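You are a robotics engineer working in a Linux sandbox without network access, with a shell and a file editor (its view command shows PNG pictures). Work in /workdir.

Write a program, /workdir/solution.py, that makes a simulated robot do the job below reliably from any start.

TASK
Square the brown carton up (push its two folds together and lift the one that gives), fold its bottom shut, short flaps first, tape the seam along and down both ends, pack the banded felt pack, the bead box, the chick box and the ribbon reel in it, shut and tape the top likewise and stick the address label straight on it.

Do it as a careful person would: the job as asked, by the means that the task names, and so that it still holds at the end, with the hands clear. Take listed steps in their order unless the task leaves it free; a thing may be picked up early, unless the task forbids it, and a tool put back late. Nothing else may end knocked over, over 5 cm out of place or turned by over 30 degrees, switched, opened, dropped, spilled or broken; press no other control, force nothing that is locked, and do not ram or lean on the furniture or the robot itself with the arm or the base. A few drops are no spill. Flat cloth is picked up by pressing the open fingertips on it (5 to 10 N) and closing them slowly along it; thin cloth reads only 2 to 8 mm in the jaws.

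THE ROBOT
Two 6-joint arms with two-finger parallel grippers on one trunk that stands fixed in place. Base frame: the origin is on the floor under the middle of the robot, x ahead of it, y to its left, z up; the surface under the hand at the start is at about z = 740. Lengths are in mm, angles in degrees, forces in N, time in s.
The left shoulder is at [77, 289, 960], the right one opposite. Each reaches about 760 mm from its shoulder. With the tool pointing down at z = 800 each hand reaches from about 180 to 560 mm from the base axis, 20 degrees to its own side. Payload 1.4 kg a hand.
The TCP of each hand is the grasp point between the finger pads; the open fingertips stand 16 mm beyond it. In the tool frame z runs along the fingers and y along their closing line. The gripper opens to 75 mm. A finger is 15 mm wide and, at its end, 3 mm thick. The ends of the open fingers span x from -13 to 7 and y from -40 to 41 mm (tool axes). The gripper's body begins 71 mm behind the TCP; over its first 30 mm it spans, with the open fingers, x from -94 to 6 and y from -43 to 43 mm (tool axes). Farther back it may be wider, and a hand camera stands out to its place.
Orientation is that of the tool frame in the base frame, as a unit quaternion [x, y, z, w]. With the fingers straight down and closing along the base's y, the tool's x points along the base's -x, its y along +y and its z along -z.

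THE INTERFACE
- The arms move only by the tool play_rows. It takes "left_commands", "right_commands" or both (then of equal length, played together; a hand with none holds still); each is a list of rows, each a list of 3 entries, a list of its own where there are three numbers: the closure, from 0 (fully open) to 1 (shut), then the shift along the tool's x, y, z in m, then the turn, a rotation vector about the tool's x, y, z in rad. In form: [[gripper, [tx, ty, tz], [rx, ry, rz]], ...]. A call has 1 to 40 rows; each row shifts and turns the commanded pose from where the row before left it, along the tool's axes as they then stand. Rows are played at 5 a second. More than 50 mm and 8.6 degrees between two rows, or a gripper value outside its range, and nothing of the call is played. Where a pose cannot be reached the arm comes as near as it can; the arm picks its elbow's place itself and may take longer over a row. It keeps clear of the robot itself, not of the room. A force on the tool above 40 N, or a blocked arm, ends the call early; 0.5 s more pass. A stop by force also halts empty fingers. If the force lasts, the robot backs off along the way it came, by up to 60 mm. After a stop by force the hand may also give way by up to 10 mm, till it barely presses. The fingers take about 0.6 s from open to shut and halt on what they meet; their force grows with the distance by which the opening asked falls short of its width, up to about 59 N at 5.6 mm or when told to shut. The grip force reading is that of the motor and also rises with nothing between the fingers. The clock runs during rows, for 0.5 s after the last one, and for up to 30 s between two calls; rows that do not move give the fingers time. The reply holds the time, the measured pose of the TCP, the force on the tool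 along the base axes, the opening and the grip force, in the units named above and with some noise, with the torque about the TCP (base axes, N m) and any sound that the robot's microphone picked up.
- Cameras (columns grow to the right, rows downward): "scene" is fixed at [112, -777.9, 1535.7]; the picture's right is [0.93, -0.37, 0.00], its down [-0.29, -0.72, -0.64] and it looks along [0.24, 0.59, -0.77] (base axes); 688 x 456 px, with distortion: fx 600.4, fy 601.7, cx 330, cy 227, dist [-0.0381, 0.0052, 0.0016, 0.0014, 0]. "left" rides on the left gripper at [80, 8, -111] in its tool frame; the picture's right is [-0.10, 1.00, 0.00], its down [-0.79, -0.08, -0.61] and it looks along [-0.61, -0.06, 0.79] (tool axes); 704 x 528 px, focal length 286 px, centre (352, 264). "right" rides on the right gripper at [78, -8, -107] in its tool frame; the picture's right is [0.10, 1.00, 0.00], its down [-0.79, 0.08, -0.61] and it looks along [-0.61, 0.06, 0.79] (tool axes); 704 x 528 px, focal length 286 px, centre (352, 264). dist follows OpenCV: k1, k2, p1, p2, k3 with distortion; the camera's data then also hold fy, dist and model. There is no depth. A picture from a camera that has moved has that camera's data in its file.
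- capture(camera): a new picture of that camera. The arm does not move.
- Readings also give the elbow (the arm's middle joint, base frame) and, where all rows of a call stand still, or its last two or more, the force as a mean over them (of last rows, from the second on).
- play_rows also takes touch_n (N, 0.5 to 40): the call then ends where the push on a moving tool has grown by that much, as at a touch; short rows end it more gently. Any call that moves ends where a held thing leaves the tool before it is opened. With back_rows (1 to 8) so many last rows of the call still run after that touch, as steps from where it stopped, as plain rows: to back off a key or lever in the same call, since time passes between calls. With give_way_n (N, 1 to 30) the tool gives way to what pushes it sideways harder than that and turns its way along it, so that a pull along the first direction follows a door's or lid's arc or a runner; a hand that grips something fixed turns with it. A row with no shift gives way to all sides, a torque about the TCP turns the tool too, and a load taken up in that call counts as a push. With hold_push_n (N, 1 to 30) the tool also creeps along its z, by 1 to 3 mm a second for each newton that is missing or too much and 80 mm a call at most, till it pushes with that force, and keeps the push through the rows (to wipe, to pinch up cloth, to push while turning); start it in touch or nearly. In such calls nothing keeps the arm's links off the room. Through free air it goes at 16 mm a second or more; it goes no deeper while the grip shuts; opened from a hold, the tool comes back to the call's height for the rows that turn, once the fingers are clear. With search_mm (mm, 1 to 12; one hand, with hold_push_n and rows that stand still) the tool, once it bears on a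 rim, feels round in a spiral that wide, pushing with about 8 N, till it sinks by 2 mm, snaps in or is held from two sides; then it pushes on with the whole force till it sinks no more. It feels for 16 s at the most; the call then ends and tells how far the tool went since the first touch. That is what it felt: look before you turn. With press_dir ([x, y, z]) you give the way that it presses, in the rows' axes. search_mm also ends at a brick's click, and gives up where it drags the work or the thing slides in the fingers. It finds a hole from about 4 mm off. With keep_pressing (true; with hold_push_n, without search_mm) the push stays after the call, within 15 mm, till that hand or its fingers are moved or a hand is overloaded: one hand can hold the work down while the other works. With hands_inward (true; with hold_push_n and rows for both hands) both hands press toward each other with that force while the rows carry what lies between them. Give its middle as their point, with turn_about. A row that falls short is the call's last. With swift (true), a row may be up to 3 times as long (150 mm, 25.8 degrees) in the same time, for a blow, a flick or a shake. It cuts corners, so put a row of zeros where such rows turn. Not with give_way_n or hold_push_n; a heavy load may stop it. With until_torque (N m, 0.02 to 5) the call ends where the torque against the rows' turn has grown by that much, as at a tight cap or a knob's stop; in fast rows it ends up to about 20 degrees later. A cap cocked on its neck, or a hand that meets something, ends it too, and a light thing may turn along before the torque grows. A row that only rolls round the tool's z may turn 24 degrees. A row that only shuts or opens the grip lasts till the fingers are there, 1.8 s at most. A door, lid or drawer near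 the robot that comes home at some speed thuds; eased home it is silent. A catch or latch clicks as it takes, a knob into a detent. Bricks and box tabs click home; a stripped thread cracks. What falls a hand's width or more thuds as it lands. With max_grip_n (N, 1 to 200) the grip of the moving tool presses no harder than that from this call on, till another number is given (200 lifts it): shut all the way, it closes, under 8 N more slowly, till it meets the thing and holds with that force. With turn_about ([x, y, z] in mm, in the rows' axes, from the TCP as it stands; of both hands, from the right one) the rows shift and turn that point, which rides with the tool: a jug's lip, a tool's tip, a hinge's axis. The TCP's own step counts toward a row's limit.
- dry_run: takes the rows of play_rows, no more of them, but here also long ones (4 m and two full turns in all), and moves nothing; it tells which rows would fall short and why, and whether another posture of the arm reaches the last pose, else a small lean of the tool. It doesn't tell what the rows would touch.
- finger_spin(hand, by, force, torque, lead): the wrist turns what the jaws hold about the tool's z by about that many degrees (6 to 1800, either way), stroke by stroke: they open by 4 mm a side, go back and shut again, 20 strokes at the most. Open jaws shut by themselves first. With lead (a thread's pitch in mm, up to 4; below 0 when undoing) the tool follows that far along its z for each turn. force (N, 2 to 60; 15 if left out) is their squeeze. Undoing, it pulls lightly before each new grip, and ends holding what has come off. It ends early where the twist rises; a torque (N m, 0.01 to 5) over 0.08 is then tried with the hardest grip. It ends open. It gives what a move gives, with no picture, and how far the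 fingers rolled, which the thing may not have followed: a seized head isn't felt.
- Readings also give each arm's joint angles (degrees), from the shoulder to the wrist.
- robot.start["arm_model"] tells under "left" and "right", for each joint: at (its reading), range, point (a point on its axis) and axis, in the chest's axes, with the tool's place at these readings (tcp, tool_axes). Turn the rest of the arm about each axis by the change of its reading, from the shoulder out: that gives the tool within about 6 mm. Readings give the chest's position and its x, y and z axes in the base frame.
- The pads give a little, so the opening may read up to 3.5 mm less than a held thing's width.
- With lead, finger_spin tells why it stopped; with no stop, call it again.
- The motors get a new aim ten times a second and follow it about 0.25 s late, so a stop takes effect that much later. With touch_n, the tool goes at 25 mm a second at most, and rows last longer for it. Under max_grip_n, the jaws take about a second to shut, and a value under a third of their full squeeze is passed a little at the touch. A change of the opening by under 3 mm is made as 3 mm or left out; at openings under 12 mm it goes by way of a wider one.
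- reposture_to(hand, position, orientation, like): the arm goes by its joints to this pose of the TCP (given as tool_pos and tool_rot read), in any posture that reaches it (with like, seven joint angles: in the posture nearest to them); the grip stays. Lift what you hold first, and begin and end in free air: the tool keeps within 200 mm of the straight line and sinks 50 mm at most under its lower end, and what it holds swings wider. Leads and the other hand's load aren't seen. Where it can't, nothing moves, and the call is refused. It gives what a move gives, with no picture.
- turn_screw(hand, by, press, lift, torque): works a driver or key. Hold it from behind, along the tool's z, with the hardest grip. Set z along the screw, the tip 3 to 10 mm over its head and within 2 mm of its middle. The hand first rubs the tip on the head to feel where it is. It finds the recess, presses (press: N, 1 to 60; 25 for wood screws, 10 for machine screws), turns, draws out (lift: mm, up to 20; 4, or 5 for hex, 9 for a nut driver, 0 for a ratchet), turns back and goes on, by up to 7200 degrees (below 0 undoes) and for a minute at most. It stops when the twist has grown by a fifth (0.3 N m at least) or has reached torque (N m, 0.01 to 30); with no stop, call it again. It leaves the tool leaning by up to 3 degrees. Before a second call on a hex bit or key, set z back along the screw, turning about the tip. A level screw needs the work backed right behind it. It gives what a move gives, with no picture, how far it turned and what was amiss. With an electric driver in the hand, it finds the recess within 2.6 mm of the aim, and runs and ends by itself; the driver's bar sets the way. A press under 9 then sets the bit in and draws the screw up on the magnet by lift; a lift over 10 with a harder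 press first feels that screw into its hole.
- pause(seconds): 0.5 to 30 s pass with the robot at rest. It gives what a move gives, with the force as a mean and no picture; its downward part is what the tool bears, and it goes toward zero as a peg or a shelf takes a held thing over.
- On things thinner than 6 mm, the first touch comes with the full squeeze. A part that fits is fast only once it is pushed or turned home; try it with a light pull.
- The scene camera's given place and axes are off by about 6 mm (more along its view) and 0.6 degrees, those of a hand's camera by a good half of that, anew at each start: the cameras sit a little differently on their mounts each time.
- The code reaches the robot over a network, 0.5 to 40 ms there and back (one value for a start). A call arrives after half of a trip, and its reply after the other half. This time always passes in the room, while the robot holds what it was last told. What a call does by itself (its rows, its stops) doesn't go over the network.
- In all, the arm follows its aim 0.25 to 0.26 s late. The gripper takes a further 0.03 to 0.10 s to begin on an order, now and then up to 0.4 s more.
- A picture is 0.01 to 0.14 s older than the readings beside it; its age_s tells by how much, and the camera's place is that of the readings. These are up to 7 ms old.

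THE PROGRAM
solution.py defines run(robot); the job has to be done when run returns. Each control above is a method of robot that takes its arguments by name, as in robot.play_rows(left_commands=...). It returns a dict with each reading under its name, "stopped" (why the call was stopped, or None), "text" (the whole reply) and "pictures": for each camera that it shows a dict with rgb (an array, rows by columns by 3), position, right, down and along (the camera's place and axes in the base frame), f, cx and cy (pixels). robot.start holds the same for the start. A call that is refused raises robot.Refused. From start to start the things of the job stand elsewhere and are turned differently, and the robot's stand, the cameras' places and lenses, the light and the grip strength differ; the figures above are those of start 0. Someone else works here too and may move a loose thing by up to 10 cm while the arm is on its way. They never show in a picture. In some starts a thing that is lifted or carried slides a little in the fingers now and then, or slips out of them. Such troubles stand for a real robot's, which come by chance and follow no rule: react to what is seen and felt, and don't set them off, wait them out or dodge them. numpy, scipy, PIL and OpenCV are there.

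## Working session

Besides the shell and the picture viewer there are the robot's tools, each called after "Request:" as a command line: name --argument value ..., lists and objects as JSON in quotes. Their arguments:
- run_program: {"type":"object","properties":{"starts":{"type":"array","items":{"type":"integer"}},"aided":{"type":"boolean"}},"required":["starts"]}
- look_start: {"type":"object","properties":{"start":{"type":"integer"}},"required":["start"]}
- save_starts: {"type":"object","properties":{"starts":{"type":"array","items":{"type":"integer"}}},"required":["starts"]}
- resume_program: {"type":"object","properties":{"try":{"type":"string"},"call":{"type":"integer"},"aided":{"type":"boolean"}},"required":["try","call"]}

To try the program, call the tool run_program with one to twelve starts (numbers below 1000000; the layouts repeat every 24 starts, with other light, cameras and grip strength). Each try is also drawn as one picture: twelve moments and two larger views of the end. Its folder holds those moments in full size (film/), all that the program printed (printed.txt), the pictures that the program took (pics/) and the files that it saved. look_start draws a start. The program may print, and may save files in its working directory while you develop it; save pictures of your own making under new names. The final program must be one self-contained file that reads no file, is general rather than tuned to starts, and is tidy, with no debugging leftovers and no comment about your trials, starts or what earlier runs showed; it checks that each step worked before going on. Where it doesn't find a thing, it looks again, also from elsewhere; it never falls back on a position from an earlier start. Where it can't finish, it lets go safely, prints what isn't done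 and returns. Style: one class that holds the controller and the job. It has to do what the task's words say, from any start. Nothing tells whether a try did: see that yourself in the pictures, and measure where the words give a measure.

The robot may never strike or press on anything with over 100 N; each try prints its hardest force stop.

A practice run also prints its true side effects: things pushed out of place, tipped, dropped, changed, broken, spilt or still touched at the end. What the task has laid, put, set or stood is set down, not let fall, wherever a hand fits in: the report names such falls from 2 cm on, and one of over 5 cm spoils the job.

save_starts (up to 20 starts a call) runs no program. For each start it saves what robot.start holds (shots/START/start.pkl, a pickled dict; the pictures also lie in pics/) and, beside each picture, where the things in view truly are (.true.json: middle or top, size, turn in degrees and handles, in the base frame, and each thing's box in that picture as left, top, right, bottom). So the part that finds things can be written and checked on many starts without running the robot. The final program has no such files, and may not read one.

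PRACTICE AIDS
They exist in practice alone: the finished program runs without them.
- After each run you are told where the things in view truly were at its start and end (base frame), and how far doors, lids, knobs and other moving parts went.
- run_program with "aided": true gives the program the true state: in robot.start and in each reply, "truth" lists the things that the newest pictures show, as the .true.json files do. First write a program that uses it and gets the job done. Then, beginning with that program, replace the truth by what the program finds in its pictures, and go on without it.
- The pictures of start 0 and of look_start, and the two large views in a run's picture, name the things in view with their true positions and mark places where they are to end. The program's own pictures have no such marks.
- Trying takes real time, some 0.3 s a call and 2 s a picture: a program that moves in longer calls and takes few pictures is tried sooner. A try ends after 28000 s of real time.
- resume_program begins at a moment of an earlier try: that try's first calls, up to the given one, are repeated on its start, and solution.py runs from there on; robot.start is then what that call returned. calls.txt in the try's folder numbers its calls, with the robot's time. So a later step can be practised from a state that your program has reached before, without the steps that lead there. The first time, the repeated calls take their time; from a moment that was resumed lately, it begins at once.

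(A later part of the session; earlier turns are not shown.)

```bash
cd /workdir && cp -r src /tmp/src_0700 && python3 - <<'E'
from ed import *
# hold_flaps
cut(70,'    def hold_flaps(self):','    def plan_hold(self','''    def hold_flaps(self):
        """The left hand's open fingertips catch both long flaps, shut them near their edges and hold the carton down."""

        def planner():
            blocks = self.surroundings("carton") + [whole_carton(self.box, (FLAP, 0))]
            knots = [hold_knot(self.box, *step, blocks) for step in ((75, 0), (45, 0), (25, 6), (10, 12), (0, 19))]
            beside = self.roller_angles(self.new_lane(), -98, ON_TOP, -5)
            return {"left": self.plan("left", knots, TIP, STROKE, beside, rigid=True, touching=True)}

        ways = self.approach("carton", planner)
        self.track(ways, [3, 4, 4], self.track(ways, [1, 2], gain=0.5), gain=0.5, most=19, opening=46)
        self.expect(self.box, SHUT, self.bends[5:])

''')
cut(70,'''        for along, height in ((-118, ON_TOP + 1), (-107''','    def tape_down(self','''        for steps in (((-118, 1), (-107, 1), (-103, 0)), ((-112, 0), (-114, 10), (-112, 20), (-104, 24), (-94, 22), (-92, 8))):
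            for along, over in steps:
                self.roll(lane, along, ON_TOP + over, -3)
            for along, push in ((-101, 1), (-97, 4), (-89, 7), (-78, 9)):
                miss = self.roll(lane, max(along, steps[-1][0]), ON_TOP, -3, -Z, push)
            if miss[0] < 20:
                return
            lane.update(force=2 * Z, shift=lane["shift"] * X)
        raise Trouble("the roller doesn't get on to the seam")

''')
sub(70,'''"""Stick the tape on the right end wall, roll up it and set the roller on the seam."""''','''"""Stick the tape on the right end wall, roll up it and set the roller on the seam, from above if a flap is in the way."""''')
# recover
sub(90,'''        """After trouble: let go of the carton, draw the hands back, put down what they hold and look at the carton."""
''','''        """After trouble: ease the arms, let go of the carton, draw back, put down what is held and look at the carton."""
        self.play({hand: [np.clip(self.angles(hand) + self.sag[hand], LOWEST + 0.3, HIGHEST - 0.3)] for hand in SIDE})
''')
# label
sub(85,'''combinations(range(-30, 31, 10), (1, -1), (10, 20, 30, 40), (30, 38))''','''combinations(range(-40, 41, 10), (1, -1), (20, 25, 30, 35), (30, 38))''',
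'''(PINCH - LABEL[1]) * Y + height * Z
                                + apply(turn(X, -pitch), -back * Y), self.surroundings("feeder label"))''','''(depth - LABEL[1]) * Y + times(height + 12 * sin(pitch), Z)
                                + apply(turn(X, -pitch), -back * Y), self.surroundings("feeder label"))''',
'''np.abs(swivel) / 10 + np.abs(pitch - 20) / 10''','''np.abs(swivel) / 10 + (pitch - 20) / 2 + 30 * (pitch > 30)''',
'''        grips = turn(Z, swivel) @ frame(Y, times(side, X))
''','''        grips, depth = turn(Z, swivel) @ frame(Y, times(side, X)), PINCH + 3 * min(self.attempt, 3)
''')
# late moves
sub(35,'''    def find_opened(self''','''    def stays(self, name, hand):
        """Whether a thing still shows at its place as a hand is about to take it."""
        model, error = self.model(name), self.error
        score, place = self.best_fit([self.view(hand)], {**model, "spread": vec(5, 5, 3)}, [0 * Z], SLACK)
        self.error = error
        return score > FAIR_MATCH and np.linalg.norm((place - model["guess"])[:2]) < 10

    def find_opened(self''')
sub(80,'''        self.settle(hand, way["q"][2])
        half, (point''','''        self.settle(hand, way["q"][2])
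        if self.attempt < 3 and not self.stays(name, hand):
            self.follow({hand: way}, [1, 0], mm=20)
            raise Trouble(f"the {name} isn't between the fingers")
        half, (point''')
sub(70,'''        self.settle("right", way["q"][1])
        if not 17 < self.jaws("right", 0) < 29:''','''        self.settle("right", way["q"][1])
        if self.attempt < 3 and not self.stays("gun", "right") or not 17 < self.jaws("right", 0) < 29:''')
sub('dev.py','''    def glance(s,name,hands):''','''    def stays(s,name,hand):
        if isinstance(s.robot,Mock): return True
        r=super().stays(name,hand); s.say('stays',name,r,f1(s.push(hand,TIP))); return r or (getattr(s,'lenient',False) and name=='gun')
    lenient=True
    def glance(s,name,hands):''')
E
cat lp.py | head -30
```

```text
from x3 import *
for k in range(24):
    g=Blind(k); g.survey([]); g.forget(*GOODS,'carton'); g.blocks["back"] = vec(g.places["feeder"][0] + 300, -100, 885), np.eye(3), vec(200, 500, 145)
    g.choose_work(TOP_WORK); g.expect(upright(*standing(g.work,141,50)),SHUT,SHUT)
    origin,axes=on_table(g.places['feeder']); out=[]
    for p in (10,20,25,30,35,40):
        swivel,side,pitch,later=combinations(range(-40,41,10),(1,-1),(p,),(30,38)); grips=turn(Z,swivel)@frame(Y,times(side,X))
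        knots=[label_knot((origin+axes@LABEL_PLACE,axes),grips,pitch,(PINCH-LABEL[1])*Y+height*Z+apply(turn(X,-pitch),-back*Y),g.surroundings('feeder label')) for back,height in((70,10),(25,0),(0,0),(30,12),(85,55))]
        w=g.plan('left',knots+g.lay_knots(grips,later),TIP,0,PARKED,rigid=True,touching=True)
        out.append('%d:%s'%(p,'-' if not w else '%.0f(sw%d s%d m%.0f j%d)'%(w['cost'],swivel[w['index']],side[w['index']],margin(w['q'][:5]).min(),np.minimum(w['q'][:5]-LOWEST,HIGHEST-w['q'][:5]).min(0).argmin()+1)))
    print(k,f0(g.places['feeder']),*out)
```

```bash
cd /workdir && cat > br.py <<'E'
"br.py layouts... : coverage of bring"
import sys; sys.path.insert(0,'/workdir')
from x3 import *
import dev
STATES={'open':((0,0,0,0),OPEN,HALF_HEIGHT+FLAP+3),'long':((90,90,45,45),OPEN,HALF_HEIGHT+FLAP+3),'taped':(SHUT,OPEN,HALF_HEIGHT+FLAP+3),
 'Topen':(OPEN,SHUT,HALF_HEIGHT+5),'Tlong':((90,90,45,45),SHUT,HALF_HEIGHT+5)}
names=sys.argv[1].split(',')
for k in map(int,sys.argv[2:]):
  for nm in names:
    up,low,h=STATES[nm]; out=[]; t=time.time()
    for deg in range(0,360,45):
        g=Blind(k); g.say=lambda *a:0; g.survey([]); g.forget(*GOODS,'carton'); g.blocks["back"] = vec(g.places["feeder"][0] + 300, -100, 885), np.eye(3), vec(200, 500, 145)
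        g.park(*SIDE)
        g.choose_work(TOP_WORK if nm[0]=='T' else WORK); p=g.work+100*heading(deg)[:2]; az=141+(20 if deg%90 else -20)
        if block_gaps(spots(patch((*p,az),-110,110,75)),[footprint(g.blocks['feeder'])]).min()<0: out.append('%d:f'%deg); continue
        g.expect(upright(*standing(p,az,h)),up,low)
        try: g.bring(g.work,141); r=''
        except Exception as e: r=repr(e)[:40]
        out.append('%d:%.0f%s'%(deg,np.linalg.norm(g.box[0][:2]-g.work),r))
    print(k,nm,g.work,*out,'%.0fs'%(time.time()-t))
E
(python3 br.py open,long,taped 3 > /tmp/b1.txt 2>&1 &) ; python3 br.py Topen,Tlong 3; sleep 20; cat /tmp/b1.txt
```

```text
3 Topen [ 435. -145.] 0:0 45:f 90:f 135:0 180:0 225:0 270:0 315:0 5s
3 Tlong [ 435. -145.] 0:0 45:f 90:f 135:0 180:0 225:0 270:0 315:0 10s
3 open [ 415. -130.] 0:f 45:f 90:f 135:0 180:0 225:0 270:0 315:0 2s
3 long [ 415. -130.] 0:f 45:f 90:f 135:0 180:100 225:0 270:100 315:0 12s
3 taped [ 415. -130.] 0:f 45:f 90:f 135:0 180:100 225:0 270:100 315:0 12s
```

```bash
cd /workdir && python3 - <<'E'
from ed import *
cut(50,'    def bring(self',None,'''    def nudge(self, place):
        """Push the carton toward a place with one hand, by the middle of the wall that faces away from it."""
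        centre, axes = self.box
        middle, out, _ = min((crease(self.box, name) for name in FLAPS), key=lambda wall: wall[1][:2] @ (place - centre[:2]))
        way, knots = out * (out[:2] @ (place - centre[:2])), []
        for share, gap in ((0, 25), (0, 4), (0.5, 0), (1, 0), (1, 25)):
            blocks = self.surroundings("carton") + placed(panels(0, self.bends[1:5], self.bends[5:]), centre + share * way, axes)
            knots.append(press_knot(vec(*middle[:2], centre[2]) + share * way + (CARD / 2 + gap) * out, out, 1.5 * (gap == 0), blocks))
        self.follow(self.approach("carton", lambda: self.best_hand(
            lambda hand: self.plan(hand, knots, TIP, 0, PARKED, touching=True))), range(1, 5))
        self.expect((centre + way, axes), self.bends[1:5], self.bends[5:], self.bends[0])
        self.locate("carton")

    def bring(self, place, azimuth):
        """Bring the carton toward a place unless it is near enough; where the hands found no way it has to be nearer."""
        for _ in range(4):
            centre, axes = self.box
            swing = (azimuth - arctan(axes[1, 0], axes[0, 0]) + 90) % 180 - 90
            if max(np.linalg.norm(place - centre[:2]) / 28, abs(swing) / 10) > (0.4 if self.cramped else 1):
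                with suppress(NoWay):
                    first_way(lambda share: self.shift(centre[:2] + share * (place - centre[:2]), share * swing) if share
                              else self.nudge(place), (1, 0.5, 0))
''')
E
(python3 br.py long,taped 3 7 12 > /tmp/b1.txt 2>&1 &) ; python3 br.py long,Tlong,open,Topen 15 18; sleep 20; cat /tmp/b1.txt
```

```text
15 long [ 425. -100.] 0:0 45:f 90:0 135:0 180:0 225:0 270:0 315:0 43s
15 Tlong [ 445. -100.] 0:0 45:f 90:0 135:0 180:0 225:0 270:0 315:0 12s
15 open [ 425. -100.] 0:0 45:f 90:0 135:0 180:0 225:0 270:0 315:0 2s
15 Topen [ 445. -100.] 0:0 45:f 90:0 135:0 180:0 225:0 270:0 315:0 5s
18 long [ 425. -100.] 0:100 45:f 90:0 135:0 180:0 225:0 270:0 315:0 45s
18 Tlong [ 445. -100.] 0:f 45:f 90:f 135:0 180:0 225:0 270:0 315:0 13s
18 open [ 425. -100.] 0:0 45:f 90:0 135:0 180:0 225:0 270:0 315:0 3s
18 Topen [ 445. -100.] 0:f 45:f 90:f 135:0 180:0 225:0 270:0 315:0 4s
3 long [ 415. -130.] 0:f 45:f 90:f 135:0 180:0 225:0 270:0 315:0 30s
3 taped [ 415. -130.] 0:f 45:f 90:f 135:0 180:0 225:0 270:0 315:0 28s
7 long [ 425. -100.] 0:0 45:f 90:0 135:0 180:0 225:0 270:0 315:0 47s
```

```bash
cd /workdir && python3 - <<'E'
from ed import *
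sub(50,'''            swing = (azimuth - arctan(axes[1, 0], axes[0, 0]) + 90) % 180 - 90
            if max(np.linalg.norm(place - centre[:2]) / 28, abs(swing) / 10) > (0.4 if self.cramped else 1):''','''            distance, swing = np.linalg.norm(place - centre[:2]), (azimuth - arctan(axes[1, 0], axes[0, 0]) + 90) % 180 - 90
            if max(distance / 28, abs(swing) / 10) > (0.4 if self.cramped else 1):''','''(1, 0.5, 0))''','''(1, 0.5, 0) if distance > 28 else (1, 0.5))''')
E
cat > solution.py <<'E'
import sys; sys.path.insert(0,'/workdir')
from x3 import *
@guarded
def run(robot):
    g=Dev(robot,None,at=(115,160,66)); g.watch=1
    g.hold_flaps=lambda: g.expect(g.box,SHUT,g.bends[5:])
    g.tape(); g.watch=0; g.lay_gun(); g.locate('carton'); inspect(g)
E
./fk.sh | tail -5
```

```text
197 403.3  125  -1 -52 at [68 43 29] tau-61 F [0.0 0.0 0.0] sh [0 0 0] slip [532 89 302] box [1 -13 -3] 135 bbf:86 btf:5 fbf:70 lbf:90 rbf:89 rw:90 gap30
198 404.6  125  -1 -44 at [85 27 23] tau-50 F [-1.5 1.9 -1.6] sh [0 0 0] slip [491 179 334] box [1 -13 -3] 135 bbf:86 btf:5 fbf:70 lbf:90 rbf:89 rw:90 gap24
199 406.1  125  -2 -37 at [83 23 22] tau-43 F [-1.5 2.0 -1.3] sh [0 0 0] slip [455 223 339] box [1 -13 -3] 135 bbf:86 btf:5 fbf:70 lbf:90 rbf:89 rw:90 gap10
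200 408.0  130   0 -40 at [130 6 20] tau-39 F [-0.0 0.3 -2.0] sh [0 0 0] slip [440 271 385] box [1 -13 -3] 135 bbf:86 btf:5 fbf:70 lbf:90 rbf:89 rw:90 gap47
201 409.5  165  40 -40 at [165 9 59] tau-39 F [-0.1 0.2 -2.0] sh [0 0 0] slip [495 271 382] box [1 -13 -3] 135 bbf:86 btf:5 fbf:70 lbf:90 rbf:89 rw:90 gap44
```

Request:
resume_program --try "115_start66" --call 160 --aided true

```text
start 66: the program ran to its end; ended at 478 s after 69 calls; force stops 0; side effects: none; picture: runs/118_start66/film.png
truly, at the start (base frame, mm): brown carton middle [377.0, -207.0, 742.0], turned -84.0 degrees; banded felt pack middle [361.0, 54.0, 753.0], turned -86.0 degrees; brown carton inside top [335.0, -211.0, 818.0], turned -84.0 degrees; bead box middle [220.0, 243.0, 754.0], turned 93.0 degrees; chick box middle [263.0, 48.0, 757.0], turned 44.0 degrees; ribbon reel middle [311.0, 202.0, 752.0], turned 116.0 degrees; address label middle [516.0, 98.0, 815.0], turned -104.0 degrees; brown carton left wall middle [373.0, -172.0, 748.0], turned to 2.0 degrees (shut 90.0, open 0.0); brown carton left bottom flap middle [291.0, -180.0, 748.0], turned to 0.0 degrees (shut 90.0, open 0.0); brown carton front bottom flap middle [291.0, -216.0, 742.0], turned to 0.0 degrees (shut 90.0, open 0.0); brown carton left top flap middle [455.0, -164.0, 748.0], turned to 0.0 degrees (shut 90.0, open 0.0); brown carton front top flap middle [462.0, -199.0, 742.0], turned to 0.0 degrees (shut 90.0, open 0.0); brown carton back wall middle [391.0, -356.0, 751.0], turned to 178.0 degrees (shut 90.0, open 0.0); brown carton back bottom flap middle [305.0, -365.0, 751.0], turned to 0.0 degrees (shut 90.0, open 0.0); label feeder middle [541.0, 91.0, 777.0], turned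 -104.0 degrees; brown carton back top flap middle [477.0, -348.0, 751.0], turned to 0.0 degrees (shut 90.0, open 0.0)
truly, at the end (base frame, mm): brown carton middle [366.0, -150.0, 864.0], turned -44.0 degrees; banded felt pack middle [457.0, 237.0, 753.0], turned 30.0 degrees; brown carton inside top [419.0, -94.0, 906.0], turned -44.0 degrees; bead box middle [220.0, 243.0, 754.0], turned 93.0 degrees; chick box middle [263.0, 48.0, 757.0], turned 44.0 degrees; ribbon reel middle [311.0, 202.0, 752.0], turned 116.0 degrees; address label middle [516.0, 98.0, 815.0], turned -104.0 degrees; brown carton back bottom flap middle [446.0, -66.0, 912.0], turned to 90.2 degrees (shut 90.0, open 0.0); brown carton left bottom flap middle [366.0, -43.0, 908.0], turned to 89.9 degrees (shut 90.0, open 0.0); brown carton back wall middle [472.0, -38.0, 864.0], turned to 89.8 degrees (shut 90.0, open 0.0); brown carton front bottom flap middle [392.0, -122.0, 912.0], turned to 89.9 degrees (shut 90.0, open 0.0); brown carton left wall middle [339.0, -16.0, 864.0], turned to 90.2 degrees (shut 90.0, open 0.0); brown carton right bottom flap middle [472.0, -145.0, 908.0], turned to 89.9 degrees (shut 90.0, open 0.0); brown carton right wall middle [500.0, -172.0, 864.0], turned to 90.2 degrees (shut 90.0, open 0.0); brown carton left top flap middle [339.0, -16.0, 782.0], turned to -0.0 degrees (shut 90.0, open 0.0); label feeder middle [541.0, 91.0, 777.0], turned -104.0 degrees
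truly, parts that move: brown carton left wall turns from 90 (shut) to 0 (open) degrees: 2 at the start, 2 to 135 on the way, 90.2 at the end; brown carton left bottom flap turns from 90 (shut) to 0 (open) degrees: 0 at the start, 0 to 146.5 on the way, 89.9 at the end; brown carton front bottom flap turns from 90 (shut) to 0 (open) degrees: 0 at the start, -2.9 to 90 on the way, 89.9 at the end; brown carton left top flap turns from 90 (shut) to 0 (open) degrees: 0 at the start, 0 to 0 on the way, -0 at the end; brown carton front top flap turns from 90 (shut) to 0 (open) degrees: 0 at the start, -2.5 to 3 on the way, 1 at the end; brown carton back wall turns from 90 (shut) to 0 (open) degrees: 178 at the start, 45 to 178 on the way, 89.8 at the end; brown carton back bottom flap turns from 90 (shut) to 0 (open) degrees: 0 at the start, -18.1 to 90.3 on the way, 90.2 at the end; brown carton back top flap turns from 90 (shut) to 0 (open) degrees: 0 at the start, -0.2 to 3.1 on the way, 1.9 at the end
```

```bash
cd /workdir && cut -c1-170 runs/118_start66/log.txt | sed -n 10,45p
```

```text
171 362.5 -125  48  -3 at [-115 10 56] tau-2 F [1.5 0.6 1.3] sh [3 0 0] slip [-3 1 1] box [2 -14 -3] 135 bbf:87 fbf:73 ftf:-1 lbf:90 rbf:90 rw:90 gap87
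172 363.7 -126  58  -3 at [-118 12 60] tau-2 F [0.7 0.5 1.2] sh [3 0 0] slip [-3 -1 0] box [2 -14 -3] 135 bbf:87 fbf:73 ftf:-1 lbf:90 rbf:90 rw:90 gap90
173 364.6 -118  62  -3 at [-117 13 62] tau-2 F [0.8 0.6 1.9] sh [3 0 0] slip [-2 1 1] box [2 -14 -3] 135 bbf:87 fbf:74 ftf:-1 lbf:90 rbf:90 rw:90 gap89
174 365.7 -107  62  -3 at [-116 10 70] tau-4 F [1.3 0.0 1.2] sh [3 0 0] slip [-3 1 2] box [2 -14 -3] 135 bbf:87 fbf:74 ftf:-1 lbf:90 rbf:90 rw:90 gap85
175 366.6 -103  61  -3 at [-115 9 70] tau-4 F [2.0 -0.2 0.9] sh [3 0 0] slip [-3 2 2] box [2 -14 -3] 136 bbf:87 fbf:74 ftf:-1 lbf:90 rbf:90 rw:90 gap84
176 367.9 -101  61  -3 at [-114 12 62] tau-4 F [2.9 0.3 0.2] sh [3 0 -3] slip [-3 3 1] box [2 -14 -3] 136 bbf:88 fbf:75 ftf:-1 lbf:90 rbf:90 rw:90 gap83
177 369.6  -97  61  -3 at [-112 17 52] tau-4 F [4.2 0.5 -2.2] sh [3 0 -11] slip [-4 4 1] box [2 -14 -3] 136 bbf:88 fbf:75 ftf:-1 lbf:90 rbf:90 rw:90 gap83
178 371.7  -89  61  -3 at [-110 14 51] tau-6 F [5.6 0.3 -6.3] sh [3 0 -12] slip [-5 5 1] box [2 -14 -3] 135 bbf:88 fbf:75 ftf:-1 lbf:90 rbf:90 rw:90 gap78
179 373.4  -78  61  -3 at [-106 13 49] tau-7 F [7.5 0.7 -7.6] sh [3 0 -12] slip [-7 7 1] box [2 -14 -3] 135 bbf:88 fbf:75 ftf:-1 lbf:90 rbf:90 rw:90 gap73
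180 378.9 -112  61  -3 at [-118 7 72] tau-4 F [0.2 -0.1 1.2] sh [3 0 -0] slip [-4 -2 -0] box [2 -14 -3] 135 bbf:88 fbf:75 ftf:-1 lbf:90 rbf:90 rw:90 gap86
181 379.6 -114  71  -3 at [-113 8 78] tau-3 F [0.1 0.1 1.0] sh [3 0 -0] slip [-3 -2 -0] box [2 -14 -3] 135 bbf:88 fbf:75 ftf:-1 lbf:90 rbf:90 rw:90 gap84
182 380.6 -112  81  -3 at [-108 11 85] tau-2 F [-0.0 0.2 1.0] sh [3 0 -0] slip [-3 -1 2] box [2 -14 -3] 135 bbf:88 fbf:75 ftf:-1 lbf:90 rbf:90 rw:90 gap80
183 381.6 -104  85  -3 at [-107 11 89] tau-3 F [0.2 0.5 1.3] sh [3 0 -0] slip [-3 -1 1] box [2 -14 -3] 135 bbf:88 fbf:75 ftf:-1 lbf:90 rbf:90 rw:90 gap78
184 382.5  -94  83  -3 at [-92 12 87] tau-2 F [0.2 0.4 1.2] sh [3 0 -0] slip [-2 -1 1] box [2 -14 -3] 135 bbf:88 fbf:75 ftf:-1 lbf:90 rbf:90 rw:90 gap64
185 383.6  -92  69  -3 at [-93 10 76] tau-3 F [0.2 0.2 0.7] sh [3 0 -0] slip [-2 -0 1] box [2 -14 -3] 135 bbf:88 fbf:77 ftf:-1 lbf:90 rbf:90 rw:90 gap65
186 385.1  -92  61  -3 at [-90 13 65] tau-2 F [0.2 -0.2 -1.3] sh [3 0 0] slip [-3 0 1] box [2 -14 -3] 135 bbf:90 fbf:86 ftf:-1 lbf:90 rbf:90 rw:90 gap62
187 386.5  -92  61  -3 at [-91 15 60] tau-2 F [0.3 0.1 -3.3] sh [3 0 -4] slip [-4 -1 -1] box [2 -15 -3] 135 bbf:90 fbf:89 ftf:-2 lbf:90 rbf:90 rw:90 gap63
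188 388.2  -89  61  -3 at [-89 15 59] tau-3 F [0.4 -0.1 -7.1] sh [3 0 -4] slip [-5 0 1] box [2 -16 -3] 135 bbf:90 fbf:89 ftf:-2 lbf:90 rbf:90 rw:90 gap60
189 389.5  -78  61  -3 at [-87 15 58] tau-4 F [1.0 -0.4 -8.9] sh [3 0 -4] slip [-5 2 -0] box [2 -16 -3] 136 bbf:90 fbf:90 ftf:-2 lbf:90 rbf:90 rw:90 gap57
192 397.8  -55  61 -12 at [-54 8 58] tau-11 F [1.0 0.4 -7.4] sh [3 0 -4] slip [-4 3 -1] box [2 -12 -3] 135 bbf:90 fbf:90 lbf:90 rbf:90 rw:90 gap459
  !! 193  {'heard': 'rip, rip'}
193 400.1  -25  61 -22 at [-24 9 58] tau-21 F [1.3 1.1 -7.4] sh [3 0 -4] slip [-3 4 -1] box [2 -11 -3] 136 bbf:90 fbf:90 ftf:1 lbf:90 rbf:90 rw:90 gap404
194 402.3    5  61 -32 at [5 13 58] tau-32 F [1.1 0.6 -8.4] sh [3 0 -5] slip [-2 4 -3] box [2 -11 -3] 135 bbf:90 fbf:90 lbf:90 rbf:90 rw:90 gap340
195 404.4   35  61 -42 at [35 13 59] tau-42 F [0.9 0.1 -8.4] sh [3 0 -4] slip [-0 4 -3] box [2 -11 -3] 135 bbf:90 fbf:90 lbf:90 rbf:90 rw:90 gap280
196 406.3   65  61 -50 at [65 12 60] tau-50 F [1.2 0.5 -8.0] sh [3 0 -2] slip [1 2 -4] box [2 -11 -3] 135 bbf:90 fbf:90 ftf:1 lbf:90 rbf:90 gap223
197 407.6   90  61 -52 at [88 14 61] tau-52 F [2.0 1.3 -7.6] sh [3 0 -2] slip [0 1 -4] box [2 -11 -3] 135 bbf:90 fbf:90 ftf:1 lbf:90 rbf:90 gap193
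k2 [-3 6 -12][-0 -0 -13] 199 414.9 BOX [418 -93 864] az135  bbf:90 btf:3 fbf:90 lbf:90 rbf:90 rw:90
200 415.8   98  61 -52 at [100 13 61] tau-52 F [1.9 1.2 -7.0] sh [3 0 -2] slip [1 1 -4] box [2 -11 -3] 135 bbf:90 btf:3 fbf:90 lbf:90 rbf:90 rw:90 gap51
201 416.9  104  61 -52 at [103 15 62] tau-52 F [1.8 1.3 -3.9] sh [3 0 -2] slip [1 -0 -5] box [2 -11 -3] 135 bbf:90 btf:3 fbf:90 lbf:90 rbf:90 rw:90 gap49
202 418.0  117  61 -52 at [117 17 58] tau-52 F [1.2 1.1 -0.2] sh [3 0 -2] slip [-0 -2 -5] box [2 -11 -3] 135 bbf:90 btf:3 fbf:90 lbf:90 rbf:90 rw:90 gap48
203 418.9  127  50 -52 at [125 19 48] tau-52 F [0.2 0.7 0.6] sh [3 0 -2] slip [-0 -2 -6] box [2 -11 -3] 135 bbf:90 btf:3 fbf:90 lbf:90 rbf:90 rw:90 gap43
204 420.2  125  44 -52 at [122 17 46] tau-52 F [-2.5 -0.2 0.2] sh [3 0 -2] slip [-2 -3 -5] box [2 -11 -3] 135 bbf:90 btf:3 fbf:90 lbf:90 rbf:90 rw:90 gap45
205 421.5  125  41 -52 at [121 16 43] tau-52 F [-5.3 -1.0 -0.2] sh [1 0 -2] slip [-3 -3 -5] box [0 -11 -3] 136 bbf:90 btf:3 fbf:90 lbf:90 rbf:90 rw:90 gap46
206 422.6  125  27 -52 at [121 13 30] tau-52 F [-5.8 -1.3 -0.6] sh [2 0 -2] slip [-3 -3 -6] box [0 -11 -3] 136 bbf:90 btf:3 fbf:90 lbf:90 rbf:90 rw:90 gap48
207 423.7  125  14 -52 at [121 12 16] tau-52 F [-5.4 -1.1 -0.7] sh [2 0 -2] slip [-3 -4 -6] box [0 -11 -3] 136 bbf:90 btf:3 fbf:90 lbf:90 rbf:90 rw:90 gap50
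208 424.9  125  -1 -52 at [121 12 1] tau-52 F [-5.3 -0.9 -0.7] sh [2 0 -2] slip [-2 -3 -7] box [-0 -11 -3] 136 bbf:90 btf:3 fbf:90 lbf:90 rbf:90 rw:90 gap55
```

View /workdir/runs/118_start66/i.png

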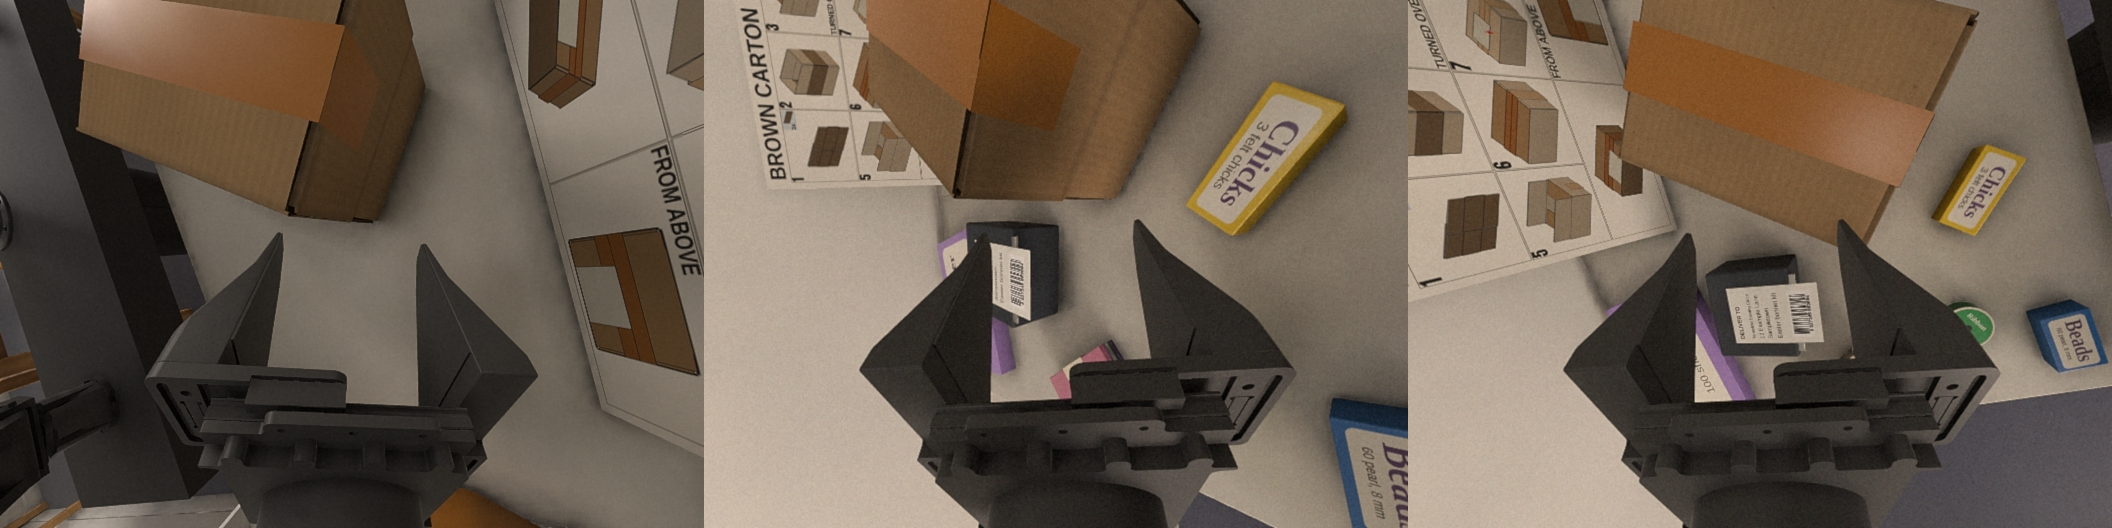

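```bash
cd /workdir; (python3 /tmp/m1.py 23 > /tmp/a.txt 2>&1 &); python3 /tmp/m1.py 8; sleep 10; cat /tmp/a.txt; cp drv_all.py solution.py
```

```text
8 OK W [ 445. -100.] flat[382 -252 -116] ribbon[425 205 60] chick[365 100 0] flat[370 -215 -96] felt[400 -40 30] bead[400 -40 30] chick[400 -40 -20] ribbon[400 -40 -20] t 853 cpu 65
23 OK W [ 445. -100.] flat[570 -205 -120] bead[440 85 -30] chick[545 220 -90] flat[410 -140 -96] felt[400 -40 30] chick[400 -40 30] t 822 cpu 60
```

Request:
run_program --starts '[51,56,58,66,63,64,67,68,69,70,71,72]' --aided true

```text
start 51: the program ran to its end; ended at 1420 s after 759 calls; force stops 0; side effects: none; picture: runs/119_start51/film.png
truly, at the start (base frame, mm): banded felt pack middle [374.0, 183.0, 753.0], turned 85.0 degrees; brown carton inside top [409.0, -212.0, 818.0], turned -178.0 degrees; bead box middle [194.0, 177.0, 754.0], turned 4.0 degrees; chick box middle [331.0, -30.0, 757.0], turned 91.0 degrees; ribbon reel middle [252.0, -7.0, 752.0], turned 90.0 degrees; address label middle [488.0, 55.0, 815.0], turned -90.0 degrees; brown carton back wall middle [260.0, -258.0, 751.0], turned to 178.0 degrees (shut 90.0, open 0.0); brown carton back bottom flap middle [258.0, -172.0, 751.0], turned to 0.0 degrees (shut 90.0, open 0.0); brown carton back top flap middle [263.0, -344.0, 751.0], turned to 0.0 degrees (shut 90.0, open 0.0); brown carton left wall middle [445.0, -253.0, 748.0], turned to 2.0 degrees (shut 90.0, open 0.0); brown carton front bottom flap middle [408.0, -167.0, 742.0], turned to 0.0 degrees (shut 90.0, open 0.0); brown carton front top flap middle [413.0, -340.0, 742.0], turned to 0.0 degrees (shut 90.0, open 0.0); brown carton left bottom flap middle [443.0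, -170.0, 748.0], turned to 0.0 degrees (shut 90.0, open 0.0); brown carton left top flap middle [448.0, -335.0, 748.0], turned to 0.0 degrees (shut 90.0, open 0.0); label feeder middle [514.0, 55.0, 777.0], turned -90.0 degrees; red tape gun middle [367.0, -623.0, 769.0], turned 5.0 degrees
truly, at the end (base frame, mm): brown carton middle [393.0, -190.0, 790.0], turned 137.0 degrees; address label middle [488.0, 55.0, 815.0], turned -90.0 degrees; brown carton right top flap middle [391.0, -82.0, 833.0], turned to 92.4 degrees (shut 90.0, open 0.0); brown carton back top flap middle [470.0, -104.0, 838.0], turned to 90.4 degrees (shut 90.0, open 0.0); brown carton front top flap middle [419.0, -162.0, 838.0], turned to 90.5 degrees (shut 90.0, open 0.0); brown carton left top flap middle [498.0, -183.0, 832.0], turned to 93.0 degrees (shut 90.0, open 0.0); brown carton right wall middle [363.0, -57.0, 790.0], turned to 89.3 degrees (shut 90.0, open 0.0); brown carton back wall middle [496.0, -76.0, 790.0], turned to 90.7 degrees (shut 90.0, open 0.0); brown carton left wall middle [527.0, -209.0, 790.0], turned to 89.3 degrees (shut 90.0, open 0.0); label feeder middle [514.0, 55.0, 777.0], turned -90.0 degrees; leaflet middle [727.0, -320.0, 873.0], turned -90.0 degrees; tissue paper ream middle [728.0, 90.0, 755.0], turned -87.0 degrees; red tape gun middle [360.0, -647.0, 769.0], turned 20.0 degrees
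truly, parts that move: brown carton back wall turns from 90 (shut) to 0 (open) degrees: 178 at the start, 45 to 178 on the way, 90.7 at the end; brown carton back bottom flap turns from 90 (shut) to 0 (open) degrees: 0 at the start, -19.8 to 90.3 on the way, 90 at the end; brown carton back top flap turns from 90 (shut) to 0 (open) degrees: 0 at the start, 0 to 90.5 on the way, 90.4 at the end; brown carton left wall turns from 90 (shut) to 0 (open) degrees: 2 at the start, 2 to 135 on the way, 89.3 at the end; brown carton front bottom flap turns from 90 (shut) to 0 (open) degrees: 0 at the start, -2.4 to 90.4 on the way, 90 at the end; brown carton front top flap turns from 90 (shut) to 0 (open) degrees: 0 at the start, 0 to 90.8 on the way, 90.5 at the end; brown carton left bottom flap turns from 90 (shut) to 0 (open) degrees: 0 at the start, 0 to 149.7 on the way, 89.7 at the end; brown carton left top flap turns from 90 (shut) to 0 (open) degrees: 0 at the start, -12.7 to 148.7 on the way, 93 at the end

start 56: the program ran to its end; ended at 1658 s after 893 calls; force stops 1, the hardest at 40 N; side effects: none; picture: runs/119_start56/film.png
truly, at the start (base frame, mm): banded felt pack middle [285.0, 208.0, 753.0], turned 165.0 degrees; brown carton inside top [351.0, -241.0, 818.0], turned -116.0 degrees; bead box middle [245.0, 56.0, 754.0], turned -61.0 degrees; chick box middle [441.0, 57.0, 757.0], turned -123.0 degrees; ribbon reel middle [299.0, -43.0, 752.0], turned 27.0 degrees; address label middle [562.0, 138.0, 815.0], turned -115.0 degrees; brown carton left bottom flap middle [331.0, -192.0, 748.0], turned to 0.0 degrees (shut 90.0, open 0.0); brown carton front bottom flap middle [312.0, -222.0, 742.0], turned to 0.0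 degrees (shut 90.0, open 0.0); brown carton left wall middle [405.0, -229.0, 748.0], turned to 2.0 degrees (shut 90.0, open 0.0); brown carton back bottom flap middle [245.0, -356.0, 751.0], turned to 0.0 degrees (shut 90.0, open 0.0); brown carton left top flap middle [479.0, -265.0, 748.0], turned to 0.0 degrees (shut 90.0, open 0.0); brown carton front top flap middle [466.0, -299.0, 742.0], turned to 0.0 degrees (shut 90.0, open 0.0); brown carton back wall middle [322.0, -394.0, 751.0], turned to 178.0 degrees (shut 90.0, open 0.0); brown carton right bottom flap middle [233.0, -389.0, 744.0], turned to -0.0 degrees (shut 90.0, open 0.0); brown carton right wall middle [307.0, -426.0, 744.0], turned to 2.0 degrees (shut 90.0, open 0.0); brown carton back top flap middle [400.0, -433.0, 751.0], turned to 0.0 degrees (shut 90.0, open 0.0)
truly, at the end (base frame, mm): brown carton middle [393.0, -168.0, 790.0], turned 138.0 degrees; address label middle [562.0, 138.0, 815.0], turned -115.0 degrees; brown carton right top flap middle [390.0, -61.0, 833.0], turned to 92.4 degrees (shut 90.0, open 0.0); brown carton back top flap middle [470.0, -82.0, 838.0], turned to 90.4 degrees (shut 90.0, open 0.0); brown carton front top flap middle [419.0, -140.0, 838.0], turned to 90.4 degrees (shut 90.0, open 0.0); brown carton left top flap middle [499.0, -161.0, 833.0], turned to 91.5 degrees (shut 90.0, open 0.0); brown carton right wall middle [362.0, -36.0, 790.0], turned to 89.6 degrees (shut 90.0, open 0.0); brown carton back wall middle [496.0, -54.0, 790.0], turned to 90.4 degrees (shut 90.0, open 0.0); brown carton left wall middle [527.0, -186.0, 790.0], turned to 89.6 degrees (shut 90.0, open 0.0); label feeder middle [586.0, 127.0, 777.0], turned -115.0 degrees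; leaflet middle [768.0, -295.0, 873.0], turned -92.0 degrees; red tape gun middle [462.0, -612.0, 769.0], turned 29.0 degrees; tissue paper ream middle [778.0, 140.0, 755.0], turned -87.0 degrees
truly, parts that move: brown carton left bottom flap turns from 90 (shut) to 0 (open) degrees: 0 at the start, 0 to 147.3 on the way, 89.7 at the end; brown carton front bottom flap turns from 90 (shut) to 0 (open) degrees: 0 at the start, -1.7 to 90.5 on the way, 90 at the end; brown carton left wall turns from 90 (shut) to 0 (open) degrees: 2 at the start, 2 to 135 on the way, 89.6 at the end; brown carton back bottom flap turns from 90 (shut) to 0 (open) degrees: 0 at the start, -18.3 to 90.4 on the way, 90 at the end; brown carton left top flap turns from 90 (shut) to 0 (open) degrees: 0 at the start, -12.7 to 147 on the way, 91.5 at the end; brown carton front top flap turns from 90 (shut) to 0 (open) degrees: 0 at the start, 0 to 90.5 on the way, 90.4 at the end; brown carton back wall turns from 90 (shut) to 0 (open) degrees: 178 at the start, 45 to 178 on the way, 90.4 at the end; brown carton right bottom flap turns from 90 (shut) to 0 (open) degrees: -0 at the start, -0 to 142.8 on the way, 89.7 at the end

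start 58: the program ran to its end; ended at 317 s after 171 calls; force stops 0; side effects: none; picture: runs/119_start58/film.png
truly, at the start (base frame, mm): brown carton middle [374.0, -277.0, 742.0], turned -98.0 degrees; banded felt pack middle [258.0, 103.0, 753.0], turned -178.0 degrees; brown carton inside top [333.0, -271.0, 818.0], turned -98.0 degrees; bead box middle [517.0, -132.0, 754.0], turned 26.0 degrees; chick box middle [393.0, -88.0, 757.0], turned -112.0 degrees; ribbon reel middle [366.0, 30.0, 752.0], turned -42.0 degrees; address label middle [488.0, 5.0, 815.0], turned -90.0 degrees; brown carton back wall middle [354.0, -425.0, 751.0], turned to 178.0 degrees (shut 90.0, open 0.0); brown carton back bottom flap middle [269.0, -414.0, 751.0], turned to 0.0 degrees (shut 90.0, open 0.0); brown carton left wall middle [379.0, -242.0, 748.0], turned to 2.0 degrees (shut 90.0, open 0.0); brown carton front bottom flap middle [289.0, -265.0, 742.0], turned to 0.0 degrees (shut 90.0, open 0.0); brown carton right wall middle [350.0, -460.0, 744.0], turned to 2.0 degrees (shut 90.0, open 0.0); brown carton back top flap middle [440.0, -437.0, 751.0], turned to 0.0 degrees (shut 90.0, open 0.0); brown carton left bottom flap middle [297.0, -231.0, 748.0], turned to 0.0 degrees (shut 90.0, open 0.0); brown carton right bottom flap middle [268.0, -449.0, 744.0], turned to -0.0 degrees (shut 90.0, open 0.0); brown carton front top flap middle [460.0, -288.0, 742.0], turned to 0.0 degrees (shut 90.0, open 0.0)
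truly, at the end (base frame, mm): brown carton middle [390.0, -312.0, 742.0], turned -62.0 degrees; banded felt pack middle [258.0, 103.0, 753.0], turned -178.0 degrees; bead box middle [380.0, 141.0, 754.0], turned 90.0 degrees; ribbon reel middle [247.0, -10.0, 752.0], turned -96.0 degrees; address label middle [488.0, 5.0, 815.0], turned -90.0 degrees; brown carton back top flap middle [468.0, -275.0, 895.0], turned to 0.5 degrees (shut 90.0, open 0.0); brown carton back wall middle [392.0, -316.0, 895.0], turned to 92.0 degrees (shut 90.0, open 0.0); brown carton back bottom flap middle [316.0, -357.0, 896.0], turned to -0.4 degrees (shut 90.0, open 0.0); brown carton left top flap middle [410.0, -176.0, 819.0], turned to -0.0 degrees (shut 90.0, open 0.0); brown carton left wall middle [338.0, -215.0, 819.0], turned to 88.0 degrees (shut 90.0, open 0.0); brown carton left bottom flap middle [265.0, -255.0, 819.0], turned to 0.3 degrees (shut 90.0, open 0.0); brown carton right bottom flap middle [372.0, -451.0, 818.0], turned to 0.0 degrees (shut 90.0, open 0.0); brown carton right wall middle [444.0, -412.0, 819.0], turned to 88.0 degrees (shut 90.0, open 0.0); brown carton front top flap middle [466.0, -270.0, 743.0], turned to 1.2 degrees (shut 90.0, open 0.0); brown carton right top flap middle [517.0, -373.0, 818.0], turned to -0.1 degrees (shut 90.0, open 0.0); brown carton front bottom flap middle [314.0, -353.0, 742.0], turned to 0.6 degrees (shut 90.0, open 0.0)
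truly, parts that move: brown carton back wall turns from 90 (shut) to 0 (open) degrees: 178 at the start, 45 to 178 on the way, 92 at the end; brown carton back bottom flap turns from 90 (shut) to 0 (open) degrees: 0 at the start, -1 to 0 on the way, -0.4 at the end; brown carton left wall turns from 90 (shut) to 0 (open) degrees: 2 at the start, 2 to 135 on the way, 88 at the end; brown carton front bottom flap turns from 90 (shut) to 0 (open) degrees: 0 at the start, 0 to 0.6 on the way, 0.6 at the end; brown carton right wall turns from 90 (shut) to 0 (open) degrees: 2 at the start, 2 to 135 on the way, 88 at the end; brown carton back top flap turns from 90 (shut) to 0 (open) degrees: 0 at the start, 0 to 0.5 on the way, 0.5 at the end; brown carton left bottom flap turns from 90 (shut) to 0 (open) degrees: 0 at the start, 0 to 0.4 on the way, 0.3 at the end; brown carton right bottom flap turns from 90 (shut) to 0 (open) degrees: -0 at the start, -0 to -0 on the way, 0 at the end

start 66: the program ran to its end; ended at 921 s after 490 calls; force stops 1, the hardest at 40 N; side effects: none; picture: runs/119_start66/film.png
truly, at the start (base frame, mm): brown carton middle [377.0, -207.0, 742.0], turned -84.0 degrees; banded felt pack middle [361.0, 54.0, 753.0], turned -86.0 degrees; brown carton inside top [335.0, -211.0, 818.0], turned -84.0 degrees; bead box middle [220.0, 243.0, 754.0], turned 93.0 degrees; chick box middle [263.0, 48.0, 757.0], turned 44.0 degrees; ribbon reel middle [311.0, 202.0, 752.0], turned 116.0 degrees; address label middle [516.0, 98.0, 815.0], turned -104.0 degrees; brown carton left wall middle [373.0, -172.0, 748.0], turned to 2.0 degrees (shut 90.0, open 0.0); brown carton left bottom flap middle [291.0, -180.0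, 748.0], turned to 0.0 degrees (shut 90.0, open 0.0); brown carton front bottom flap middle [291.0, -216.0, 742.0], turned to 0.0 degrees (shut 90.0, open 0.0); brown carton left top flap middle [455.0, -164.0, 748.0], turned to 0.0 degrees (shut 90.0, open 0.0); brown carton front top flap middle [462.0, -199.0, 742.0], turned to 0.0 degrees (shut 90.0, open 0.0); brown carton back wall middle [391.0, -356.0, 751.0], turned to 178.0 degrees (shut 90.0, open 0.0); brown carton back bottom flap middle [305.0, -365.0, 751.0], turned to 0.0 degrees (shut 90.0, open 0.0); label feeder middle [541.0, 91.0, 777.0], turned -104.0 degrees; brown carton back top flap middle [477.0, -348.0, 751.0], turned to 0.0 degrees (shut 90.0, open 0.0)
truly, at the end (base frame, mm): brown carton middle [358.0, -157.0, 864.0], turned -44.0 degrees; banded felt pack middle [425.0, 260.0, 753.0], turned 90.0 degrees; brown carton inside top [411.0, -102.0, 906.0], turned -44.0 degrees; bead box middle [220.0, 243.0, 754.0], turned 93.0 degrees; chick box middle [263.0, 48.0, 757.0], turned 44.0 degrees; ribbon reel middle [311.0, 202.0, 752.0], turned 116.0 degrees; address label middle [516.0, 98.0, 815.0], turned -104.0 degrees; brown carton left bottom flap middle [359.0, -52.0, 908.0], turned to 90.3 degrees (shut 90.0, open 0.0); brown carton back bottom flap middle [440.0, -76.0, 912.0], turned to 90.2 degrees (shut 90.0, open 0.0); brown carton front bottom flap middle [384.0, -129.0, 912.0], turned to 90.3 degrees (shut 90.0, open 0.0); brown carton right bottom flap middle [465.0, -154.0, 908.0], turned to 90.0 degrees (shut 90.0, open 0.0); brown carton back wall middle [467.0, -49.0, 864.0], turned to 91.2 degrees (shut 90.0, open 0.0); brown carton left wall middle [332.0, -25.0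, 864.0], turned to 88.8 degrees (shut 90.0, open 0.0); brown carton right wall middle [492.0, -181.0, 864.0], turned to 88.8 degrees (shut 90.0, open 0.0); brown carton left top flap middle [333.0, -25.0, 782.0], turned to 0.2 degrees (shut 90.0, open 0.0); brown carton back top flap middle [467.0, -49.0, 778.0], turned to 1.0 degrees (shut 90.0, open 0.0)
truly, parts that move: brown carton left wall turns from 90 (shut) to 0 (open) degrees: 2 at the start, 2 to 135 on the way, 88.8 at the end; brown carton left bottom flap turns from 90 (shut) to 0 (open) degrees: 0 at the start, 0 to 148.9 on the way, 90.3 at the end; brown carton front bottom flap turns from 90 (shut) to 0 (open) degrees: 0 at the start, -1.8 to 90.3 on the way, 90.3 at the end; brown carton left top flap turns from 90 (shut) to 0 (open) degrees: 0 at the start, 0 to 0.2 on the way, 0.2 at the end; brown carton front top flap turns from 90 (shut) to 0 (open) degrees: 0 at the start, -0.1 to 4.7 on the way, 1.1 at the end; brown carton back wall turns from 90 (shut) to 0 (open) degrees: 178 at the start, 45 to 178 on the way, 91.2 at the end; brown carton back bottom flap turns from 90 (shut) to 0 (open) degrees: 0 at the start, -19.4 to 90.3 on the way, 90.2 at the end; brown carton back top flap turns from 90 (shut) to 0 (open) degrees: 0 at the start, 0 to 2.2 on the way, 1 at the end

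start 63: the program ran to its end; ended at 215 s after 155 calls; force stops 0; side effects: none; picture: runs/119_start63/film.png
truly, at the start (base frame, mm): brown carton middle [504.0, -326.0, 742.0], turned -101.0 degrees; banded felt pack middle [522.0, 56.0, 753.0], turned 160.0 degrees; brown carton inside top [463.0, -317.0, 818.0], turned -101.0 degrees; bead box middle [429.0, -54.0, 754.0], turned 8.0 degrees; chick box middle [573.0, -135.0, 757.0], turned 174.0 degrees; ribbon reel middle [362.0, 141.0, 752.0], turned 72.0 degrees; address label middle [652.0, 41.0, 815.0], turned -103.0 degrees; brown carton front bottom flap middle [419.0, -308.0, 742.0], turned to 0.0 degrees (shut 90.0, open 0.0); brown carton left bottom flap middle [430.0, -275.0, 748.0], turned to 0.0 degrees (shut 90.0, open 0.0); brown carton back bottom flap middle [390.0, -455.0, 751.0], turned to 0.0 degrees (shut 90.0, open 0.0); brown carton right bottom flap middle [386.0, -491.0, 744.0], turned to -0.0 degrees (shut 90.0, open 0.0); brown carton left wall middle [511.0, -291.0, 748.0], turned to 2.0 degrees (shut 90.0, open 0.0); brown carton back wall middle [474.0, -472.0, 751.0], turned to 178.0 degrees (shut 90.0, open 0.0); brown carton right wall middle [467.0, -507.0, 744.0], turned to 2.0 degrees (shut 90.0, open 0.0); brown carton left top flap middle [592.0, -307.0, 748.0], turned to 0.0 degrees (shut 90.0, open 0.0); brown carton front top flap middle [589.0, -343.0, 742.0], turned to 0.0 degrees (shut 90.0, open 0.0)
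truly, at the end (base frame, mm): brown carton middle [504.0, -326.0, 742.0], turned -101.0 degrees; banded felt pack middle [522.0, 56.0, 753.0], turned 160.0 degrees; brown carton inside top [463.0, -317.0, 818.0], turned -101.0 degrees; bead box middle [364.0, 35.0, 754.0], turned -1.0 degrees; chick box middle [496.0, 188.0, 757.0], turned 180.0 degrees; ribbon reel middle [362.0, 141.0, 752.0], turned 72.0 degrees; address label middle [652.0, 41.0, 815.0], turned -103.0 degrees; label feeder middle [677.0, 35.0, 777.0], turned -103.0 degrees; brown carton left bottom flap middle [430.0, -275.0, 748.0], turned to 0.0 degrees (shut 90.0, open 0.0); brown carton front bottom flap middle [419.0, -308.0, 742.0], turned to 0.0 degrees (shut 90.0, open 0.0); brown carton left wall middle [511.0, -291.0, 748.0], turned to 2.0 degrees (shut 90.0, open 0.0); brown carton left top flap middle [592.0, -307.0, 748.0], turned to 0.0 degrees (shut 90.0, open 0.0); brown carton front top flap middle [589.0, -343.0, 742.0], turned to 0.0 degrees (shut 90.0, open 0.0)
truly, parts that move: brown carton front bottom flap turns from 90 (shut) to 0 (open) degrees: 0 at the start, 0 to 0 on the way, 0 at the end; brown carton left bottom flap turns from 90 (shut) to 0 (open) degrees: 0 at the start, 0 to 0 on the way, 0 at the end; brown carton back bottom flap turns from 90 (shut) to 0 (open) degrees: 0 at the start, 0 to 0 on the way, 0 at the end; brown carton right bottom flap turns from 90 (shut) to 0 (open) degrees: -0 at the start, -0 to -0 on the way, -0 at the end; brown carton left wall turns from 90 (shut) to 0 (open) degrees: 2 at the start, 2 to 2 on the way, 2 at the end; brown carton back wall turns from 90 (shut) to 0 (open) degrees: 178 at the start, 178 to 178 on the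 way, 178 at the end; brown carton right wall turns from 90 (shut) to 0 (open) degrees: 2 at the start, 2 to 2 on the way, 2 at the end; brown carton left top flap turns from 90 (shut) to 0 (open) degrees: 0 at the start, 0 to 0 on the way, 0 at the end

start 64: the program ran to its end; ended at 1294 s after 694 calls; force stops 0; side effects: none; picture: runs/119_start64/film.png
truly, at the start (base frame, mm): brown carton middle [491.0, -267.0, 742.0], turned -20.0 degrees; banded felt pack middle [532.0, 167.0, 753.0], turned -68.0 degrees; brown carton inside top [477.0, -307.0, 818.0], turned -20.0 degrees; bead box middle [384.0, -63.0, 754.0], turned 158.0 degrees; chick box middle [454.0, 33.0, 757.0], turned -11.0 degrees; ribbon reel middle [377.0, 174.0, 752.0], turned 122.0 degrees; address label middle [656.0, 50.0, 815.0], turned -117.0 degrees; brown carton left bottom flap middle [430.0, -333.0, 748.0], turned to 0.0 degrees (shut 90.0, open 0.0); brown carton left wall middle [458.0, -256.0, 748.0], turned to 2.0 degrees (shut 90.0, open 0.0); brown carton front bottom flap middle [462.0, -349.0, 742.0], turned to 0.0 degrees (shut 90.0, open 0.0); brown carton left top flap middle [485.0, -178.0, 748.0], turned to 0.0 degrees (shut 90.0, open 0.0); brown carton front top flap middle [520.0, -186.0, 742.0], turned to 0.0 degrees (shut 90.0, open 0.0); brown carton back bottom flap middle [603.0, -399.0, 751.0], turned to 0.0 degrees (shut 90.0, open 0.0); brown carton back wall middle [632.0, -318.0, 751.0], turned to 178.0 degrees (shut 90.0, open 0.0); brown carton back top flap middle [661.0, -236.0, 751.0], turned to 0.0 degrees (shut 90.0, open 0.0); brown carton right top flap middle [693.0, -252.0, 744.0], turned to -0.0 degrees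 (shut 90.0, open 0.0)
truly, at the end (base frame, mm): brown carton middle [397.0, -133.0, 790.0], turned 138.0 degrees; address label middle [425.0, -93.0, 840.0], turned -133.0 degrees; brown carton front top flap middle [422.0, -104.0, 838.0], turned to 90.5 degrees (shut 90.0, open 0.0); brown carton left top flap middle [503.0, -125.0, 832.0], turned to 93.0 degrees (shut 90.0, open 0.0); red tape gun middle [557.0, -573.0, 769.0], turned 28.0 degrees; brown carton left wall middle [531.0, -150.0, 790.0], turned to 89.7 degrees (shut 90.0, open 0.0); brown carton back top flap middle [473.0, -46.0, 838.0], turned to 90.4 degrees (shut 90.0, open 0.0); brown carton front bottom flap middle [422.0, -104.0, 742.0], turned to 90.0 degrees (shut 90.0, open 0.0); brown carton right top flap middle [393.0, -26.0, 832.0], turned to 92.9 degrees (shut 90.0, open 0.0)
truly, parts that move: brown carton left bottom flap turns from 90 (shut) to 0 (open) degrees: 0 at the start, 0 to 146.2 on the way, 89.7 at the end; brown carton left wall turns from 90 (shut) to 0 (open) degrees: 2 at the start, 2 to 135 on the way, 89.7 at the end; brown carton front bottom flap turns from 90 (shut) to 0 (open) degrees: 0 at the start, -3.3 to 90.3 on the way, 90 at the end; brown carton left top flap turns from 90 (shut) to 0 (open) degrees: 0 at the start, -13.3 to 146.6 on the way, 93 at the end; brown carton front top flap turns from 90 (shut) to 0 (open) degrees: 0 at the start, -1.9 to 90.9 on the way, 90.5 at the end; brown carton back bottom flap turns from 90 (shut) to 0 (open) degrees: 0 at the start, -18.8 to 90.3 on the way, 90 at the end; brown carton back wall turns from 90 (shut) to 0 (open) degrees: 178 at the start, 45 to 178 on the way, 90.3 at the end; brown carton back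 top flap turns from 90 (shut) to 0 (open) degrees: 0 at the start, -2.1 to 90.9 on the way, 90.4 at the end

start 67: the program ran to its end; ended at 1332 s after 737 calls; force stops 0; side effects: none; picture: runs/119_start67/film.png
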